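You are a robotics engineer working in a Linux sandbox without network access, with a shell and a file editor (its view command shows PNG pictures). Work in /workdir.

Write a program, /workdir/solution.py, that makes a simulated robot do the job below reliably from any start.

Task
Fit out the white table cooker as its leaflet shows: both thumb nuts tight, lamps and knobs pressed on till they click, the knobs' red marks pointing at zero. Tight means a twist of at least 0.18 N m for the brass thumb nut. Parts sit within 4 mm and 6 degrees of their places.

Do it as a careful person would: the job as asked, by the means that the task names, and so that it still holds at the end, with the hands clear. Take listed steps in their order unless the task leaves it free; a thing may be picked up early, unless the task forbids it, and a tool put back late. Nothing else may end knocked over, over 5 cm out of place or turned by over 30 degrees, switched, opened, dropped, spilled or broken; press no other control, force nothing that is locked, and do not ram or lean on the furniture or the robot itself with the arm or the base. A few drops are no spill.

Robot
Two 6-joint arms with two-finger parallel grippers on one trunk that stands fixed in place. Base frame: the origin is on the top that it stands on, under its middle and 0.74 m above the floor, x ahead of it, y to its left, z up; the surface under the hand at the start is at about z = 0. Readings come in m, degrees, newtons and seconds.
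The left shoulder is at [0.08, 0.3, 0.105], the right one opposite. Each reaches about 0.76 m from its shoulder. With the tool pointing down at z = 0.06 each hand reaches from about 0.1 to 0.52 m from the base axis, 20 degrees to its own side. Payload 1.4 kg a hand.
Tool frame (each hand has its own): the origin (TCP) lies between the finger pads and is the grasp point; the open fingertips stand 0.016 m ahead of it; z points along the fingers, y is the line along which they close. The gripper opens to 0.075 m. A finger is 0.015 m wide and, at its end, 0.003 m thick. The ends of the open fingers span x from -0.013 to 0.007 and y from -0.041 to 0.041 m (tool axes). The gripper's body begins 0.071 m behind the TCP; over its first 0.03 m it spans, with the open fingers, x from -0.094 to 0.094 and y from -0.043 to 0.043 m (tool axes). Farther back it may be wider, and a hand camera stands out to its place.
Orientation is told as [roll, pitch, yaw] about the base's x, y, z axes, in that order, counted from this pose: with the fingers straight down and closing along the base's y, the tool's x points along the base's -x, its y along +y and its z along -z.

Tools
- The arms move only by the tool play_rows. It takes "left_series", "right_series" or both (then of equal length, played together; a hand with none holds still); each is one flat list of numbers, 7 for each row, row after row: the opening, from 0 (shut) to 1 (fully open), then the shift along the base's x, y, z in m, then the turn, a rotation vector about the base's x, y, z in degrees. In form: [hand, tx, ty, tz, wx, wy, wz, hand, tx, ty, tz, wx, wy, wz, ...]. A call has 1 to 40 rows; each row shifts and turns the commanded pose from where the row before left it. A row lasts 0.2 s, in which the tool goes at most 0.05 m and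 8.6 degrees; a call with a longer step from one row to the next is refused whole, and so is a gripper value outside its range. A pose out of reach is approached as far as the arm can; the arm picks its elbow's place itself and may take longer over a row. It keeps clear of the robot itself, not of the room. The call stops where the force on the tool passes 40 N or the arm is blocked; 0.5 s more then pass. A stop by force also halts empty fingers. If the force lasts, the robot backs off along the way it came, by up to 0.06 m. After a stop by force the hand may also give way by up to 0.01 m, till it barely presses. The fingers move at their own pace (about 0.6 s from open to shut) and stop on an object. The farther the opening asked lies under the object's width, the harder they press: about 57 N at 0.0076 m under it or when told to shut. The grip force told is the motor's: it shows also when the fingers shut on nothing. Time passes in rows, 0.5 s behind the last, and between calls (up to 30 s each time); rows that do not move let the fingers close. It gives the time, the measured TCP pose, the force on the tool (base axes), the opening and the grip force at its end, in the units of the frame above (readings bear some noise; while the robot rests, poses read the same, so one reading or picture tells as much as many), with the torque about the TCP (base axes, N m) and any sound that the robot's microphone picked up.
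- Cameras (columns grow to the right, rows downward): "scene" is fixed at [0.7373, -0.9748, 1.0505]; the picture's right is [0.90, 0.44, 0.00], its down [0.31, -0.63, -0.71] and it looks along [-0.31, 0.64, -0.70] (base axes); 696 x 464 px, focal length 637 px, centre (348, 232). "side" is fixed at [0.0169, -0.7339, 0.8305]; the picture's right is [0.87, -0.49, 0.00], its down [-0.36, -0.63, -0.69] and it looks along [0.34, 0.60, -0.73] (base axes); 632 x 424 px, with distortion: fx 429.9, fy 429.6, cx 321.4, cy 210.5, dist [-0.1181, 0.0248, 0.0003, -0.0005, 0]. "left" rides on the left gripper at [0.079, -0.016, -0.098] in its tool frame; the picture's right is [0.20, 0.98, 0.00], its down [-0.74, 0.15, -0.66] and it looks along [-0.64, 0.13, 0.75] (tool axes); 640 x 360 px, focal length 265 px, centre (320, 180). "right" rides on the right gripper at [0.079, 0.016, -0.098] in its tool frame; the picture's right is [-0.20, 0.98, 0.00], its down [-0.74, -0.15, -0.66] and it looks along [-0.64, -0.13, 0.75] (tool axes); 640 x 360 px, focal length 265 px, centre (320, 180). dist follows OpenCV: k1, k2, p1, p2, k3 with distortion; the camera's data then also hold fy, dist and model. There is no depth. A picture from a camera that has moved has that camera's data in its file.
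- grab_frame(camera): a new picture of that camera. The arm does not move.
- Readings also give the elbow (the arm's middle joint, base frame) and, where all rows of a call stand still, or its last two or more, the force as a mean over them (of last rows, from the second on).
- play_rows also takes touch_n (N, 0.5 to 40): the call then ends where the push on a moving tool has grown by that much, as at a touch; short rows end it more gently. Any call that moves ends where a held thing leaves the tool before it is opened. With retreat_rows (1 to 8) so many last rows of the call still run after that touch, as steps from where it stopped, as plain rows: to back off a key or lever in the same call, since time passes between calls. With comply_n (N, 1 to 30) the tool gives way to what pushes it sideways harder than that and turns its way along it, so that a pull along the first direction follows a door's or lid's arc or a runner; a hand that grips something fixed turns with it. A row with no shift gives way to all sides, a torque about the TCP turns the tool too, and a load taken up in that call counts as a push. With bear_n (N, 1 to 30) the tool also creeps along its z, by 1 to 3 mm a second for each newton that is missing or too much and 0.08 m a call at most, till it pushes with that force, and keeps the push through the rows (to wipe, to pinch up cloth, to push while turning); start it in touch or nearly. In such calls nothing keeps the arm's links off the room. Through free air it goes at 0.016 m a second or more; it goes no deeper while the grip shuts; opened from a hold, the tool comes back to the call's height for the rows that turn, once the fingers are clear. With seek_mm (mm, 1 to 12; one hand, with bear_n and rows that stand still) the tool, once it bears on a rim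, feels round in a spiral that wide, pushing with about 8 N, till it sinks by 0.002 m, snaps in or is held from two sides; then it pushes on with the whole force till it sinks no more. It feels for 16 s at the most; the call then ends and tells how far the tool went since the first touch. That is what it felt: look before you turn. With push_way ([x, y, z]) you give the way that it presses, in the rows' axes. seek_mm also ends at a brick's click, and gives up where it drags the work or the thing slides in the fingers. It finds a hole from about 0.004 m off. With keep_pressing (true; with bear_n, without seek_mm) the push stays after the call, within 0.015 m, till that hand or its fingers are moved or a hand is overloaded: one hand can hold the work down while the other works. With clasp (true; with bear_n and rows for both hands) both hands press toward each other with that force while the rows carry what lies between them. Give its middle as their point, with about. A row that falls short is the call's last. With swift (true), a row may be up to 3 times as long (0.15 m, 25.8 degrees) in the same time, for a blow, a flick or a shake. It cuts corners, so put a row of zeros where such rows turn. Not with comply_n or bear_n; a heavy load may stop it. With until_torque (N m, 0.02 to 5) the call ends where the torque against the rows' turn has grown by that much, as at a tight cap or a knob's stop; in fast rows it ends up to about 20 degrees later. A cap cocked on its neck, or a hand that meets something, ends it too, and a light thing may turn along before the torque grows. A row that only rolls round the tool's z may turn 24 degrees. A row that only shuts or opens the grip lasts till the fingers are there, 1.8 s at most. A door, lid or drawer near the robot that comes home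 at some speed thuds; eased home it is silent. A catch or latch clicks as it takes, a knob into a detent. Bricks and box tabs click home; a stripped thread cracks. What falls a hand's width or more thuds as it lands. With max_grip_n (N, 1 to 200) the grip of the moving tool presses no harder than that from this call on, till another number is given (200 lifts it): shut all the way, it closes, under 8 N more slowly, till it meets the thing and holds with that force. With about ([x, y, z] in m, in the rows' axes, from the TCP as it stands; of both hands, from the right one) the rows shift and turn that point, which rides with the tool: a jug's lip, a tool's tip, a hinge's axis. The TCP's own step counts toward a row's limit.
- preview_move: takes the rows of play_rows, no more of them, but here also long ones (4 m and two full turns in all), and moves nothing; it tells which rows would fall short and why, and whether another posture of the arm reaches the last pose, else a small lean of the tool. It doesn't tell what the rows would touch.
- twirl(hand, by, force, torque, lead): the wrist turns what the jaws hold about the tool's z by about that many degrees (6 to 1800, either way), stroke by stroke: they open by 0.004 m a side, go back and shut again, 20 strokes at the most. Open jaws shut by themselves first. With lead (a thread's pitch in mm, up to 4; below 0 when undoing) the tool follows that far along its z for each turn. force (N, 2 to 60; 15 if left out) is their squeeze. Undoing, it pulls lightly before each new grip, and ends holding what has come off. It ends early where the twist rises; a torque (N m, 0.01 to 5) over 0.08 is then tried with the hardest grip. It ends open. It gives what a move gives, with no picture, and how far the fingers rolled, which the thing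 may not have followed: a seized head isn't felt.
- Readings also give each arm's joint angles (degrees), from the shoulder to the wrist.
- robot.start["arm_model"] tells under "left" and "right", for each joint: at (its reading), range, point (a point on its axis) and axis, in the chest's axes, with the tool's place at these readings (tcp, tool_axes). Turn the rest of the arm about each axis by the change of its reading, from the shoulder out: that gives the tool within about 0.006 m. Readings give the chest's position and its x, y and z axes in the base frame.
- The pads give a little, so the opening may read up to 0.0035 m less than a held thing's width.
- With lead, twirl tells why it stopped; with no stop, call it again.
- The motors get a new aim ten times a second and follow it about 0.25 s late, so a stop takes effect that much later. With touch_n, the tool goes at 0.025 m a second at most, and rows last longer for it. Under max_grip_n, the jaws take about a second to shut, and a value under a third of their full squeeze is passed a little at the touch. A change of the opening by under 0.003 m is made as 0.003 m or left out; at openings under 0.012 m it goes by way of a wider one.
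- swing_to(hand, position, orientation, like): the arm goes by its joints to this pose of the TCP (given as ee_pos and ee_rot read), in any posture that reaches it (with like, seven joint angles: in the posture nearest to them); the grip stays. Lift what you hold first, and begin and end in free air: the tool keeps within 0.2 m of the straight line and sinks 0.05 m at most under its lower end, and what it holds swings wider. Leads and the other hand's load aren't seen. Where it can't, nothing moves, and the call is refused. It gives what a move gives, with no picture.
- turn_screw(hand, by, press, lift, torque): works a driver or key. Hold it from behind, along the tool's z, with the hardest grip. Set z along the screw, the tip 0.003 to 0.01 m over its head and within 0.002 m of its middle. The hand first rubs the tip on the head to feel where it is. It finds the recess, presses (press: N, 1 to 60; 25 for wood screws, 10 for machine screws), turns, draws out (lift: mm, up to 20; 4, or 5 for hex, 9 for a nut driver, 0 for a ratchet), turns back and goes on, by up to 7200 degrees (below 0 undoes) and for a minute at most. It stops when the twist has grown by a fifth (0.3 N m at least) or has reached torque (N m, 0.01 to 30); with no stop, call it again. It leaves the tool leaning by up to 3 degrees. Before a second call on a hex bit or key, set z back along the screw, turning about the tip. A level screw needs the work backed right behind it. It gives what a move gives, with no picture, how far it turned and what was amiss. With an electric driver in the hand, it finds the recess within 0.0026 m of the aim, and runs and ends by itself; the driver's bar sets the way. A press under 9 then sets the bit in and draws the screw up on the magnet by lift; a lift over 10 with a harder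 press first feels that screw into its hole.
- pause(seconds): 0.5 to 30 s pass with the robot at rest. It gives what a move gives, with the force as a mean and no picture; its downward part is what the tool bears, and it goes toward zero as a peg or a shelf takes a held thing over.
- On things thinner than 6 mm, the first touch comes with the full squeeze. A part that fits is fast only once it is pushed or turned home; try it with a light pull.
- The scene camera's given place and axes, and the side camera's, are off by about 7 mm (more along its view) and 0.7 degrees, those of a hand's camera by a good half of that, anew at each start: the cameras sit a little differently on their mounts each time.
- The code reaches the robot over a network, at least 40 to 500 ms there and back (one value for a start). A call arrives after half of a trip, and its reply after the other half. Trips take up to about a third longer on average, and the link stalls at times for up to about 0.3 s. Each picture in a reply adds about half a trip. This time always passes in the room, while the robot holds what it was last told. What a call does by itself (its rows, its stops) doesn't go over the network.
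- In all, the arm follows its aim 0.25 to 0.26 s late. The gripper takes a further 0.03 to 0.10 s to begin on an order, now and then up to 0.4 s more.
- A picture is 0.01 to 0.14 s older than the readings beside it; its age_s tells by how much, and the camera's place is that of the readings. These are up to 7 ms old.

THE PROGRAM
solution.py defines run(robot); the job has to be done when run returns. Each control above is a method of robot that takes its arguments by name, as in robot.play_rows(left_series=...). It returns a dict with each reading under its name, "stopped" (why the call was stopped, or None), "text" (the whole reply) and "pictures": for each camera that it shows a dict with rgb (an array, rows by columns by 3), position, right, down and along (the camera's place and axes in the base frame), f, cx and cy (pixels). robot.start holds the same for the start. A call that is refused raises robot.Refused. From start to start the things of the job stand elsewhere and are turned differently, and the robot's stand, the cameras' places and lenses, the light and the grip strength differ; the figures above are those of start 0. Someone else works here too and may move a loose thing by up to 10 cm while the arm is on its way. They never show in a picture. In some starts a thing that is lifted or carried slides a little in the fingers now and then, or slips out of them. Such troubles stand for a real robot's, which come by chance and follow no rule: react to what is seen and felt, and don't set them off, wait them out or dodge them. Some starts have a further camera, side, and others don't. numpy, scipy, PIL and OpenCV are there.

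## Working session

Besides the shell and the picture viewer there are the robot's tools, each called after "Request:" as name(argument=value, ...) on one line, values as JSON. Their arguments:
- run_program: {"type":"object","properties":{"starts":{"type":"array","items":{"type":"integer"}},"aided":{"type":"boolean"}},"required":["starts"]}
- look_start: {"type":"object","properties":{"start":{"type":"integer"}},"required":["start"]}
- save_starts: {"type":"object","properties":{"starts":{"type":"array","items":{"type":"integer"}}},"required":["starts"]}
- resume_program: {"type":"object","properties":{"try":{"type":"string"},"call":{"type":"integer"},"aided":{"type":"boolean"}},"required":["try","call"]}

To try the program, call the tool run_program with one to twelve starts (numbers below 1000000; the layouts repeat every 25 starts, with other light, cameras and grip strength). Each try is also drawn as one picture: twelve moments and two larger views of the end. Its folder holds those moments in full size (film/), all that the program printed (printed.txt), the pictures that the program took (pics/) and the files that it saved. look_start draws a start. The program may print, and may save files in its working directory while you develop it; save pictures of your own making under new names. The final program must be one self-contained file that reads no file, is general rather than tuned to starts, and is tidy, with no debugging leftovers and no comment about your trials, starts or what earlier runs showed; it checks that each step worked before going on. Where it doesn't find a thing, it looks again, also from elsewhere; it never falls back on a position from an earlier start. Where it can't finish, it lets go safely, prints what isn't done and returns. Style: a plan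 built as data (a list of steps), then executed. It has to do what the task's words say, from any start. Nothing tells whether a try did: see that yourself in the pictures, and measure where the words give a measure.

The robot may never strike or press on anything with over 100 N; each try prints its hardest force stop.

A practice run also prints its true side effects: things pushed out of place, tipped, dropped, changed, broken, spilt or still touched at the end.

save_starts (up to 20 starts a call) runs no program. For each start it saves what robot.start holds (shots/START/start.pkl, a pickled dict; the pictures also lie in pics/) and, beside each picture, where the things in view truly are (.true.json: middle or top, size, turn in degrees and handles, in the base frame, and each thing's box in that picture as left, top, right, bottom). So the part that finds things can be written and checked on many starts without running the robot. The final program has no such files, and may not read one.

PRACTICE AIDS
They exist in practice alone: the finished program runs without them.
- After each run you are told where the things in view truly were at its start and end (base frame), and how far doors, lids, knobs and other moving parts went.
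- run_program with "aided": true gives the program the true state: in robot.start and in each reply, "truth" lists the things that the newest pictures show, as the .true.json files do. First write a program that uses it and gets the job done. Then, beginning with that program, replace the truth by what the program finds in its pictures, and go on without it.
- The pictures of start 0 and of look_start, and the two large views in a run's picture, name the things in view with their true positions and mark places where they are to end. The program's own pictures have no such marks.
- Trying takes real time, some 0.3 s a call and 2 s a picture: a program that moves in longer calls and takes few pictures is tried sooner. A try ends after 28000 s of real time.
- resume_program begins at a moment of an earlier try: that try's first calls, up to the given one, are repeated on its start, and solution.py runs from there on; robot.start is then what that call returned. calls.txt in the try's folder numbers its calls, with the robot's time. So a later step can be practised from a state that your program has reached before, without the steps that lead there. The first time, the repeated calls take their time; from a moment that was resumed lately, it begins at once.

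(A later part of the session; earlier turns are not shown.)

```bash
cd /workdir; ls; wc -l src/*.py; cat dev/cfg.json; cat solution.py; ls runs | tail -12
```

```text
dev
pics
runs
shots
solution.py
src
start0
v
vz.py
    99 src/a_base.py
   149 src/b_arm.py
   184 src/c_shape.py
   221 src/d_models.py
   190 src/e_vision.py
   362 src/f_world.py
   326 src/g_hand.py
   126 src/h_survey.py
   228 src/i_plan.py
   154 src/j_job.py
   459 src/k_job.py
  2498 total
{"cap":2700}
import sys
sys.path.insert(0,'/workdir/dev')
from drive import run
019_start88
020_start88
021_start88
022_start100
022_start101
022_start102
022_start103
022_start104
022_start105
022_start106
022_start107
022_start108
```

```bash
cd /workdir; cat src/i_plan.py
```

```text
# ------------------------------------------------------------------------------------------------
# The plan, and choosing how to hold a thing
# ------------------------------------------------------------------------------------------------

class Slot:
    """A part's place in the pan's frame, in millimetres.

    engage is how far above that place the part meets what guides it, and play how far off it may be there.
    slack is how far above its place it may be let go; travel how much farther it is then screwed or pressed down.
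    host is the slot whose part has the hole or the shaft that this one goes on.
    """

    def __init__(self, name, kind, at, engage, play, slack=0, travel=0, host=None):
        self.name, self.kind, self.host, self.place = name, kind, host, shift(*np.array(at) * MM)
        self.engage, self.play, self.slack, self.travel = engage * MM, play * MM, slack * MM, travel * MM


def both_sides(name, kind, at, z, hosts=(None, None), **numbers):
    return [Slot(f"{word} {name}", kind, (at[0], side * at[1], z), host=host, **numbers)
            for word, side, host in zip(("right", "left"), (-1, 1), hosts)]


SPRING_SLOTS = [Slot(f"spring {k + 1}", SPRING, (*at, 8), 10.5, 1.5, slack=4) for k, at in enumerate(PEGS_AT)]
BLOCK_SLOTS = [Slot("capacitor", CAPACITOR, (*CAPACITOR_AT, 8), 6, 1.1, slack=2),
               Slot("terminal block", TERMINAL, (*TERMINAL_AT, 8), 6, 1.1, slack=2)]
REGULATOR_SLOTS = both_sides("regulator", REGULATOR, REGULATOR_AT, 8, engage=6, play=1.1, slack=2)
ELEMENT_SLOTS = both_sides("element", ELEMENT, ELEMENT_AT, 28, engage=11, play=2)
PANEL_SLOT = Slot("control panel", PANEL, (STUD_AT[0], 0, 36.2), 17, 1)
NUT_SLOTS = both_sides("thumb nut", NUT, STUD_AT, 44.5, engage=8.5, play=1, travel=5.3)
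LAMP_SLOTS = [Slot(f"{paint} lamp", LAMPS[paint], (STUD_AT[0], y, 24), 15.2, 1.8, slack=6, travel=1.8, host=PANEL_SLOT)
              for paint, y in (("orange", -LAMP_AT), ("red", LAMP_AT))]
KNOB_SLOTS = both_sides("knob", KNOB, REGULATOR_AT, 44.8, REGULATOR_SLOTS, engage=9.7, play=1, travel=1.3)
INNER_SLOTS = SPRING_SLOTS + BLOCK_SLOTS + REGULATOR_SLOTS

# Each step names a method of Job and the slots that it works on, in the order of the leaflet.
PLAN = [
    *(("fit", slot) for slot in INNER_SLOTS),
    ("review", *INNER_SLOTS),
    *(("fit", slot) for slot in ELEMENT_SLOTS + [PANEL_SLOT]),
    *((action, slot) for slot in NUT_SLOTS for action in ("fit", "run_down", "tighten")),
    *((action, slot) for slot in LAMP_SLOTS for action in ("fit", "press")),
    *((action, slot) for slot in KNOB_SLOTS for action in ("fit", "press", "point")),
    ("review", *BLOCK_SLOTS, *ELEMENT_SLOTS, *LAMP_SLOTS, *KNOB_SLOTS),
]

PARTS = [slot.kind for action, slot, *_ in PLAN if action == "fit"]

HOVER = 30 * MM
GAPS = (4.5 * MM, 2.2 * MM)
STEEPEST = 52 * DEG


def tilt_of(tools):
    return np.arccos(-tools[..., 2, 2].clip(-1, 1))


def backed(tool, distance):
    """The tool frame drawn back as nearly straight up as the plane of its pads allows."""
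    return shift(*distance * unit(EZ - tool[:3, 1] * tool[2, 1])) @ tool


def fingers_down(tip, tilts):
    """Tool frames with the fingertips at a point: for each tilt, two clockwise turns in small steps."""
    return np.array([[shift(*tip) @ turn(EZ, -angle * DEG) @ turn(EY, tilt * DEG) @ frame(DOWN) @ shift(z=-FINGERTIP)
                      for angle in range(0, 720, 5)] for tilt in tilts])


def longest_run(flags):
    """The indices of the longest unbroken row of true flags."""
    labels = ndimage.label(flags)[0]
    return np.flatnonzero(labels == np.bincount(labels, flags).argmax()) if flags.any() else []


def next_offset(misses, play):
    """Where a part is likeliest to go in, counted from where its place is seen, given where it did not."""
    offsets = grid((0, 0), (6 * MM, 6 * MM), 0.25 * MM)
    belief = (1 + np.sum((offsets / max(MM, 0.7 * play)) ** 2, -1) / 3) ** -2.5
    for age, miss in enumerate(misses[::-1]):
        belief *= 1 - 0.8 * 0.98 ** age * np.exp(-np.sum(((offsets - miss)[..., :2] / play) ** 2, -1) ** 2)
    return offsets.reshape(-1, 3)[ndimage.gaussian_filter(belief, 3 * play / MM, mode="constant").argmax()]


def rate(hand, tools, widths, terrain, gap=GAPS[1], hover=HOVER):
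    """How well a hand can come down to each tool frame and work its fingers there: 1.5 at best, -9 if not at all."""
    shape, quality = tools.shape[:-2], np.full(tools.shape[:-2], -9.0).ravel()
    tools, widths = tools.reshape(-1, 4, 4), np.broadcast_to(widths, shape).ravel()
    usable = np.flatnonzero((tilt_of(tools) < STEEPEST) & (np.abs(tools[:, 2, 1]) < 0.45)
                            & (hand.side * tools[:, 1, 3] > -0.27))
    for k in np.array_split(usable, len(usable) // 2000 + 1):
        room = np.minimum(*(hand.arm.room(hand.arm.posture(shift(z=z) @ tools[k])) for z in (0, hover)))
        k, room = k[room > 0.5 * DEG], room[room > 0.5 * DEG]
        tips = np.minimum(*(headroom(TIP_POINTS, tools[k], widths[k] + g, terrain, terrain.near) for g in (0, 2 * gap)))
        k, room, tips = k[tips > 0], room[tips > 0], tips[tips > 0]
        body, cramped = (headroom(points, tools[k], widths[k] + 2 * gap, terrain, terrain.wide)
                         for points in (BODY_POINTS, TIP_POINTS[::3]))
        quality[k] = np.where(body > 0, 1.5 - 0.45 * (tilt_of(tools[k]) / (45 * DEG)) ** 2
                              - 0.6 * (1 - room / (10 * DEG)).clip(0) - 0.25 * (2.5 - tips / MM).clip(0)
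                              - 0.1 * (5 - body / MM).clip(0) - 0.05 * (-cramped / MM).clip(0, 6), -9)
    return quality.reshape(shape)


class Planner:
    """Weighs the ways of bringing one thing to its place: at once, or by putting it down and taking it anew."""

    GOOD = 0.35
    rng = np.random.default_rng(0)

    def __init__(self, hands, slot, goal, terrain):
        self.hands, self.slot, self.kind, self.terrain = hands, slot, slot.kind, terrain
        self.endings = list(itertools.product(sorted({0, slot.slack}), slot.kind.same))
        self.goals = np.array([shift(z=early) @ goal @ same for early, same in self.endings])
        self.firm = -0.04 * (self.kind.depths.max() - self.kind.depths) / MM
        self.at_goal = {hand: self.rate_goals(hand, self.kind.grasps, self.kind.widths).max(0) + self.firm
                        for hand in hands}
        self.enough = min(0.2, max(quality.max() for quality in self.at_goal.values()) - 0.5)

    def rate_goals(self, hand, grasps, widths):
        """Quality for each of the goal frames and each grasp."""
        tools = self.goals[:, None] @ grasps
        quality = rate(hand, tools, widths, self.terrain, hover=self.slot.engage + 20 * MM)
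        quality -= 0.9 * (tilt_of(tools) / (45 * DEG)) ** 2 * (self.slot.travel > 0 and self.kind.stands)
        return quality - np.array([[0.2 * (early > 0)] for early, _ in self.endings])

    def free_spots(self):
        """The roomiest places on the bench, the boards, the pan's floor and the panel."""
        top = self.terrain.top
        level = (self.terrain.near - cv2.erode(top, np.ones((3, 3), np.uint8)) < 0.3 * MM) & (top > -MM)
        room = cv2.distanceTransform((level & ((top < 10 * MM) | (np.abs(top - 39.2 * MM) < MM))).astype(np.uint8),
                                     cv2.DIST_L2, 3) * MM
        spots = grid((0.28, self.goals[0, 1, 3] * 0.1), (0.17, 0.44), 4 * MM).reshape(-1, 3)
        spots[:, 2] = self.terrain.height(spots)
        room, chosen = room[self.terrain.cell(spots)].clip(0, self.kind.shape.reach + 0.04), []
        while room.max() > self.kind.shape.reach * 0.9 + 3 * MM and len(chosen) < 24:
            chosen.append(np.r_[spots[room.argmax()], room.max()])
            room[np.linalg.norm(spots - chosen[-1][:3], axis=1) < 0.06] = 0
        return np.array(chosen).reshape(-1, 4)

    def ways_to_rest(self, grasps, merit):
        """The best ways of letting go over the origin: grasp index, frame at rest, frame at the release."""
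        kind, ways = self.kind, []
        rolls = np.array(turns_about(EZ, 24)) if kind.is_round else np.eye(4)[None]
        for up in kind.rests:
            rests = kind.resting(up) @ (kind.same if kind.spins else kind.same[:, None] @ rolls).reshape(-1, 4, 4)
            if abs(up[2]) > 0.99:
                rests = rests[np.unique(np.round(rests[:, 2, 2]), return_index=True)[1]]
            tools = rests[:, None] @ grasps
            tilt = np.where(np.abs(tools[..., 2, 1]) < 0.15, tilt_of(tools), math.pi)
            score = merit - 0.45 * ((tilt - 15 * DEG).clip(0) / (45 * DEG)) ** 2 + self.rng.uniform(0, 0.1, tilt.shape)
            for i, k in zip(*np.unravel_index(np.argsort(-score, None)[:24], score.shape)):
                corners, middle = apply(rests[i], kind.shape.corners), apply(rests[i], kind.shape.middle)
                ahead = unit(tools[i, k, :3, 2] * [1, 1, 0] + 1e-9)
                tipping = math.atan2((corners[corners[:, 2] < MM] @ ahead).max(), middle[2])
                lean = np.clip(tilt[i, k] - 28 * DEG, 0, min(0.6 * tipping, 30 * DEG))
                leaning = shift(*middle) @ turn(np.cross(ahead, -EZ), lean) @ shift(*-middle) @ rests[i]
                if tilt[i, k] - lean < STEEPEST:
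                    ways.append((k, rests[i], shift(z=-apply(leaning, kind.shape.corners)[:, 2].min()) @ leaning))
        return ways

    def prospects(self, poses):
        """How near a thing at rest in each of these poses is to its place."""
        kind = self.kind
        frames = (poses[:, None] @ kind.same[::3 if kind.spins else 1])[:, :, None]
        rights = np.arccos(-kind.grasps[:, 2, 2].clip(-1, 1)) < 58 * DEG * kind.stands
        value = np.zeros(len(poses))
        for hand in self.hands:
            for bonus, merit in ((1.5, self.at_goal[hand]), (0.2, np.where(rights, 1 + self.firm, -9))):
                tilts = tilt_of(frames @ kind.grasps[merit > self.GOOD]) if (merit > self.GOOD).any() else None
                if tilts is None:
                    continue
                usable = np.flatnonzero(merit > self.GOOD)
                score = merit[usable] - 0.45 * (tilts.min(1) / (45 * DEG)) ** 2 + self.rng.uniform(0, 0.3, len(usable))
                picked = usable[np.argsort(-score, 1)[:, :16]]
                quality = rate(hand, frames @ kind.grasps[picked][:, None], kind.widths[picked][:, None], self.terrain)
                quality = np.minimum(quality.max(1), merit[picked]).max(1)
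                value = np.maximum(value, np.where(quality > self.GOOD, quality + bonus, 0))
        return value

    def stopover(self, hand, grasps, widths, merit):
        """The best way to put the thing down: quality, prospect, grasp index, frames at rest and at the release."""
        ways, spots = self.ways_to_rest(grasps, merit), self.free_spots()
        if not ways or not len(spots):
            return -9, 0, 0, None, None
        index, rests, releases = map(np.array, zip(*ways))
        places = np.array([[shift(*spot[:3]) @ turn(EZ, a * DEG) for a in range(0, 360, 20)] for spot in spots])
        quality = rate(hand, places[:, :, None] @ (releases @ grasps[index]), widths[index], self.terrain, GAPS[0])
        quality = np.minimum(quality - 0.3 * (1 - spots[:, 3, None, None] / spots[0, 3]), merit[index])
        ups, least = np.round(rests[:, 2, 2]), np.clip(quality.max() - 0.3, -1.5, 0)
        picks = []
        for spot, up in itertools.product(range(len(spots)), np.unique(ups)):
            own = np.where(ups == up, quality[spot], -9)
            picks += [(spot, yaw, own[yaw].argmax()) for yaw in np.flatnonzero(own.max(1) > least)]
        if not picks:
            return -9, 0, 0, None, None
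        spot, yaw, way = np.array(picks).T
        poses = places[spot, yaw] @ rests[way]
        prospect = self.prospects(poses)
        carried = np.linalg.norm(poses[:, :2, 3] - (self.goals[0, :2, 3] + hand.tool[:2, 3]) / 2, axis=1)
        k = np.argmax(quality[spot, yaw, way] + prospect - 0.5 * carried)
        return (quality[spot[k], yaw[k], way[k]], prospect[k], index[way[k]], poses[k],
                places[spot[k], yaw[k]] @ releases[way[k]])

    def pick(self, pose, shunned, stopovers):
        """The best way to take the thing: score, hand, the tool's frame in the thing's, its width, the finger gap."""
        kind, choices, ratings = self.kind, [], {}
        tools = (pose @ kind.same)[:, None] @ kind.grasps
        for hand in self.hands:
            quality = np.array([rate(hand, tools, kind.widths, self.terrain, gap) - 0.2 * k
                                for k, gap in enumerate(GAPS)])
            for tool in shunned:
                quality -= 0.3 * (np.einsum("skij,ij->sk", tools[..., :3, :3], tool[:3, :3]) > 2.85)
            ratings[hand], best = quality, quality.max((0, 1)) + self.firm
            both = np.minimum(best, self.at_goal[hand])
            k = np.argmax(both + 0.3 * (best + self.at_goal[hand]))
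            choices.append((both[k] + 0.25 * stopovers, hand, k))
        if max(choice[0] for choice in choices) < 0.75:
            for hand in self.hands:
                best = ratings[hand].max((0, 1)) + self.firm
                usable = np.flatnonzero(best > -1)
                if len(usable):
                    quality, prospect, k, *_ = self.stopover(hand, kind.grasps[usable], kind.widths[usable], best[usable])
                    afterwards = prospect - 1.5 if prospect > 1.5 else 0.25 * prospect - 0.1
                    choices.append((min(quality, afterwards, 1.1) - 0.3, hand, usable[k]))
        score, hand, k = max(choices, key=lambda choice: choice[0])
        gap, same = np.unravel_index(ratings[hand][:, :, k].argmax(), ratings[hand].shape[:2])
        if TRACE: trace("plan", kind.name, ["%.2f %s" % (c[0], c[1].name) for c in choices], "tilt", round(tilt_of(tools[same, k]) / DEG))
        return score, hand, kind.same[same] @ kind.grasps[k], kind.widths[k], GAPS[gap]
```

```bash
cd /workdir; cat src/d_models.py
```

```text
# ------------------------------------------------------------------------------------------------
# The things, in millimetres
# ------------------------------------------------------------------------------------------------

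# Cross-sections of a finger from the tip back: z, camera side, far side, thickness at each of the two.
FINGER = np.array([[14.2, 6.2, -5.3, 2.7, 2], [-8.5, 5.8, -23.6, 6.7, 4], [-25, 7, -34.2, 11.2, 6],
                   [-42.5, 6.4, -49.2, 20.4, 8], [-56, 9, -62, 23, 10], [-68, 15, -94, 24, 12]])


def gripper_solids(side, width):
    """The fingers and what the hand's own camera sees of the body, in the tool frame."""
    half = width / 2 / MM
    solids = [box((-60, 22), (-48, 48), (-92, -66), "finger", step=FAR)]
    for s in (1, -1):
        rings = [np.array([(back, s * half, z), (front, s * half, z), (front, s * (half + thick), z),
                           (back, s * (half + thin), z)]) * MM for z, front, back, thick, thin in FINGER]
        solids += [Solid(a, b, "finger") for a, b in zip(rings, rings[1:])]
        solids.append(box((-60, 17), sorted((s * (half - 40), s * (half + 31))), (-76, -62), "finger", step=FAR))
    return solids


REGULATOR_AT, CAPACITOR_AT, TERMINAL_AT, ELEMENT_AT, STUD_AT = (106, 98), (66, 0), (-112, 0), (-14, 98), (106, 166)
LAMP_AT = 28
PEGS_AT = [(ELEMENT_AT[0] + 52 * math.cos(a * DEG), s * ELEMENT_AT[1] + 52 * math.sin(a * DEG))
           for s in (1, -1) for a in (120, 240, 0)]


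def pan_solids():
    solids = [box((-142, 142), (-202, 202), (5, 8), "floor", step=FAR)]
    pockets = [(CAPACITOR_AT, 8.5, 14, 8.4), (TERMINAL_AT, 12, 22, 10.3)]
    for s in (1, -1):
        solids += [box(sorted((s * 143, s * 140)), (-203, 203), (5, 29), "wall", top="rim", step=5 * MM),
                   box((-143, 143), sorted((s * 203, s * 200)), (5, 29), "wall", top="rim", step=5 * MM),
                   drum(8, (8, 36.2), "steel", (STUD_AT[0], s * STUD_AT[1]), sides=6, top="shine"),
                   drum(2.5, (36.2, 53), "shine", (STUD_AT[0], s * STUD_AT[1]), sides=10)]
        solids += [drum(3, (8, 42), "steel", (-110.4, s * ELEMENT_AT[1] + y), sides=10, top="shine")
                   for y in (-23.5, 23.5)]
        for angle in (45, 135, 225, 315):
            place = shift(ELEMENT_AT[0] * MM, s * ELEMENT_AT[1] * MM) @ turn(EZ, angle * DEG)
            stem, flare = box((84, 85.5), (-6, 6), (8, 34), "steel"), box((87.7, 89), (-6, 6), (0, 39), "steel")
            solids += [stem.at(place), Solid(stem.high, flare.high, "shine").at(place)]
        pockets.append(((REGULATOR_AT[0], s * REGULATOR_AT[1]), 18, 22, 10.4))
    for ((x, y), wide, long, mouth), s in itertools.product(pockets, (1, -1)):
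        solids.append(box((x - wide - 2.6, x + wide + 2.6), sorted((y + s * long, y + s * (long + 2.6))), (8, 14),
                          "black", step=2.1 * MM))
        solids += [box(sorted((x + r * wide, x + r * (wide + 2.6))), sorted((y + s * mouth, y + s * (long + 2.6))),
                       (8, 14), "black", step=2.1 * MM) for r in (1, -1)]
    return solids + [drum(3.5, (8, 18.5), "steel", at, sides=10, top="shine") for at in PEGS_AT]


def board_solids(long, wide):
    return [box((-long, long), (-wide, wide), (0, 7.6), "edge", top="board", step=6 * MM)]


def rack_solids():
    """The board with the holder for the lamps and the pegs for the springs."""
    solids = board_solids(174.5, 99.5) + [box((71.4, 165.8), (55.1, 84.8), (7, 28), "edge", top="board", step=3 * MM)]
    for x in (94, 146):
        solids.append(drum(5.6, (11, 28.1), "bore", (x, 70), sides=10, hollow=True))
        solids += [drum(3.2, (7, 16), "edge", (x, y), top="board", sides=10) for y in (-70, -24, 22)]
    return solids


def rest_solids():
    return board_solids(28, 197) + [box((-22, 22), (y - 9, y + 9), (7, 24), "edge") for y in (-130, 130)]


def bench_solids():
    """The bench top, with its origin on the front edge."""
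    return [box((-1000, 0), (-1000, 1000), (-40, 0), "table", step=10 * MM)]


def stand_solids():
    """The robot's own pole, and the plates and feet of its arms."""
    solids = [drum(57, (0, 45), "liner", step=FAR), drum(40, (45, 400), "liner", step=FAR)]
    for y in (-300, 300):
        solids += [box((22, 98), (y - 100, y + 100), (0, 6), "panel", step=FAR),
                   drum(48, (6, 160), "finger", (60, y), step=FAR)]
    return solids


def regulator_solids():
    solids = [box((-16.8, 16.8), (-20.8, 20.8), (0, 17.2), "case"),
              box((-16.8, 16.8), (-20.8, 20.8), (17.2, 23), "mirror", top="plate"),
              box((7.4, 16.4), (-19.8, 19.8), (22, 23.1), "blue"), box((15, 16.9), (-16, 16), (5, 13.6), "blue"),
              drum(3, (23, 46.5), "mirror", sides=10, top="shine")]
    return solids + [box((-13.8, -12.8), (y - 3, y + 3), (23, 26), "brass") for y in (-13.8, 13.8)]


def terminal_solids():
    solids = [box((-10.8, 10.8), (-20.8, 20.8), (0, 18.6), "white")]
    for y in (-13, 0, 13):
        solids += [drum(3.3, (18, 18.9), "brass", (0, y), sides=10),
                   drum(2.8, (-10.9, 10.9), "black", (-7.8, y), sides=10).at(turn(EY, 90 * DEG))]
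    return solids


def element_solids():
    solids = hoop(68.6, 80.7, (8.7, 27.2), "liner", top="ring", step=4 * MM)
    solids += hoop(80.7, 82.6, (0, 19), "mirror", step=4 * MM)
    return solids + [drum(80, (0, 8.7), "coil", step=FAR), box((-105.2, -84.4), (-17.8, 17.8), (6, 24.4), "ceramic"),
                     box((-102.2, -87.4), (-14.8, 14.8), (24, 24.9), "lid"),
                     box((-69, 25), (-1.6, 1.6), (17, 20), "rim", step=4 * MM)]


def panel_solids():
    solids = [box((-28, 28), (-185, 185), (0, 3), "panel", step=4 * MM)]
    for s, paint in ((-1, "orange"), (1, "red")):
        solids += [drum(11.3, (2, 3.1), paint, (0, s * LAMP_AT)), drum(5.5, (2, 3.2), "bore", (0, s * LAMP_AT)),
                   drum(4.9, (2, 3.1), "bore", (0, s * REGULATOR_AT[1]), sides=12),
                   drum(3.5, (2, 3.1), "bore", (0, s * STUD_AT[1]), sides=10)]
    return solids


def nut_solids():
    return [drum(13.1, (5, 14), "brass", sides=20), drum(6.2, (0, 5), "brass"),
            drum(2.6, (-0.1, 14.1), "bore", sides=10)]


def lamp_solids(paint, side):
    return [drum(3.3, (0, 4), "black", taper=-1.4, sides=12), drum(4.7, (4, 17), "black", sides=12),
            drum(7.6, (17, 19), "mirror"), drum(6.9, (19, 26.8), side, top=paint),
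            drum(6.9, (26.8, 27.8), paint, taper=0.8)]


def knob_solids():
    return [drum(16.9, (0, 16.2), "white", taper=0.4, sides=24), box((-16, -1.7), (-1.45, 1.45), (17.3, 17.5), "red"),
            box((-17.1, -14), (-1.45, 1.45), (4, 15.8), "red"), drum(3.2, (-0.1, 1), "bore", sides=10)]


class Kind:
    """A sort of thing: its shape, the turns that leave it the same, how it may lie and how it may be held.

    ups are its own directions that may point up at rest; rests those with which it may be put down.
    A pinch is a point (mm), the direction along
    which the fingers close on it, the width there, and how far past the point their tips may reach.
    alike are the moves that keep its outline; the paints in marks, seen against those in plain, tell them apart.
    """

    def __init__(self, name, solids, same=1, either_end=False, is_round=False, ups=(EZ,), pinches=(), mass=0.0,
                 alike=(), marks=(), plain=(), rests=None):
        self.name, self.shape, self.is_round, self.mass = name, Shape(solids), is_round, mass
        self.ups = [unit(up) for up in ups]
        self.rests = [unit(up) for up in rests or ups]
        self.stands = any(up[2] > 0.99 for up in self.rests)
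        self.spins, self.squeeze = same > 2, 200 if mass else 30
        turns = [turn(EZ, 2 * math.pi * k / same) for k in range(same)]
        flip = frame(None, self.shape.middle) @ turn(EX, math.pi) @ frame(None, -self.shape.middle)
        self.same = np.array(turns + [flip @ T for T in turns] * either_end)
        self.skin = self.shape.skin(300 if self.shape.reach > 0.05 else 100)
        self.feet = self.shape.points[::len(self.shape.points) // 120 + 1]
        self.alike, self.height = np.array(alike), self.shape.corners[:, 2].max()
        if marks:
            dense = self.shape.skin(600)
            marked = np.isin(dense[2], [PAINT[name] for name in marks])
            self.marks, self.plain = [column[marked] for column in dense], np.array([PAINT[name] for name in plain])
        if not pinches:
            return
        grasps = []
        angles = np.arange(-15, 16, 7.5) if mass else np.arange(-180, 180, 7.5)
        for (point, closing, width, depths), sense, angle in itertools.product(pinches, (1, -1), angles * DEG):
            across = sense * unit(closing)
            along = rot(across * angle) @ (EX if closing[2] else -EZ)
            grasps += [(frame(np.c_[np.cross(across, along), across, along],
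                              np.array(point) * MM + along * (depth * MM - FINGERTIP)), width * MM, depth * MM)
                       for depth in depths]
        self.grasps, self.widths, self.depths = map(np.array, zip(*grasps))

    def resting(self, up, yaw=0.0, spin=0.0):
        """Its frames, for arrays of angles, with the middle above the origin and the lowest corner at height 0."""
        tipped = swing(up, EZ)
        T = np.zeros(np.shape(yaw) + (4, 4))
        T[..., :3, :3] = about_axis(2, yaw) @ tipped @ about_axis(2, spin + 0 * yaw)
        T[..., :2, 3] = -(T[..., :3, :3] @ self.shape.middle)[..., :2]
        T[..., 2, 3], T[..., 3, 3] = -(self.shape.corners @ tipped[2]).min(), 1
        return T


def all_round(radius, height, width, depths, count):
    """Pinches at equal angles about a thing's axis."""
    return [((radius * math.cos(a), radius * math.sin(a), height), (math.cos(a), math.sin(a), 0), width, depths)
            for a in np.arange(count) * (2 if radius else 1) * math.pi / count]


def turns_about(axis, count, height=0.0):
    """Turns at equal angles about an axis through a point of a thing's own z axis."""
    return [shift(z=height * MM) @ turn(axis, 2 * math.pi * k / count) @ shift(z=-height * MM) for k in range(count)]


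FINGERTIP = 15 * MM
PAN, BOARD, RACK = Kind("pan", pan_solids()), Kind("board", board_solids(173, 105)), Kind("rack", rack_solids())
REST, STAND, BENCH = Kind("rest", rest_solids()), Kind("stand", stand_solids()), Kind("bench", bench_solids())
SPRING = Kind("support spring", [drum(7.2, (0, 19.8), "spring")], 24, True, True, (EZ, EX),
              [((0, 0, 10), EY, 15, (3, 7)), ((0, 0, 14), EY, 15, (3, 7)), ((0, 0, 10), EZ, 20, (2,))])
CAPACITOR = Kind("capacitor", [box((-7.4, 7.4), (-12.9, 12.9), (0, 22), "yellow")], 2, True, False, (EZ, EX, EY),
                 [((0, 0, z), way, width, (3, 7)) for z in (11, 15) for way, width in ((EX, 15), (EY, 26))]
                 + [((0, 0, 11), EZ, 22, (2,))])
TERMINAL = Kind("terminal block", terminal_solids(), 2, ups=(EZ, EX, EY, -EZ),
                pinches=[((0, 0, z), way, width, (3, 7)) for z in (10, 14) for way, width in ((EX, 22), (EY, 42))]
                + [((0, 0, 9.5), EZ, 19, (2,))],
                alike=turns_about(EY, 4, 9.3), marks=("brass", "black"), plain=("white",))
REGULATOR = Kind("energy regulator", regulator_solids(), ups=(EZ, EX, -EX, EY, -EY),
                 pinches=[((0, 0, z), way, width, (3, 7)) for z in (12, 16) for way, width in ((EX, 34), (EY, 42))],
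                 alike=turns_about(EZ, 2), marks=("blue",), plain=("case", "plate", "mirror"))
ELEMENT = Kind("element", element_solids(), is_round=True, mass=0.3,
               pinches=[pinch for pinch in all_round(75.5, 19, 14, (3.5,), 24) if pinch[0][0] > -60],
               alike=turns_about(EZ, 120), marks=("lid",), plain=("table", "board", "ring", "coil", "panel"))
PANEL = Kind("control panel", panel_solids(), mass=0.17,
             pinches=[((0, y, 1.5), EX, 56, (6, 9)) for y in (-50, -25, 0, 25, 50)], marks=("orange", "red"), plain=("panel",),
             alike=[shift(y=y * MM) @ T for y in range(-150, 151, 3) for T in turns_about(EZ, 2)])
NUT = Kind("thumb nut", nut_solids(), 24, False, True, (EZ, -EZ, EX, (5, 0, 7)),
           [((0, 0, 9.5), EY, 26, (3, 6)), ((0, 0, 7), EY, 26, (2,)), ((0, 0, 7), EZ, 14, (2,))],
           rests=(EZ, -EZ, EX))
LAMPS = {paint: Kind(paint + " lamp", lamp_solids(paint, side), 24, False, True, (EZ, -EZ, (5, 0, 1)),
                     [((0, 0, 23), EY, 15, (3, 5)), ((0, 0, 21.5), EY, 15, (3,))], rests=(-EZ, (5, 0, 1)))
         for paint, side in (("orange", "amber"), ("red", "ruby"))}
KNOB = Kind("knob", knob_solids(), 1, False, True, (EZ, -EZ, EX),
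            all_round(0, 9.5, 34, (3, 7), 12) + [((0, 0, 8.1), EZ, 17, (2,))],
            alike=[A @ B for A in turns_about(EX, 2, 8.1) for B in turns_about(EZ, 90)], marks=("red", "bore"), plain=("white",))
```

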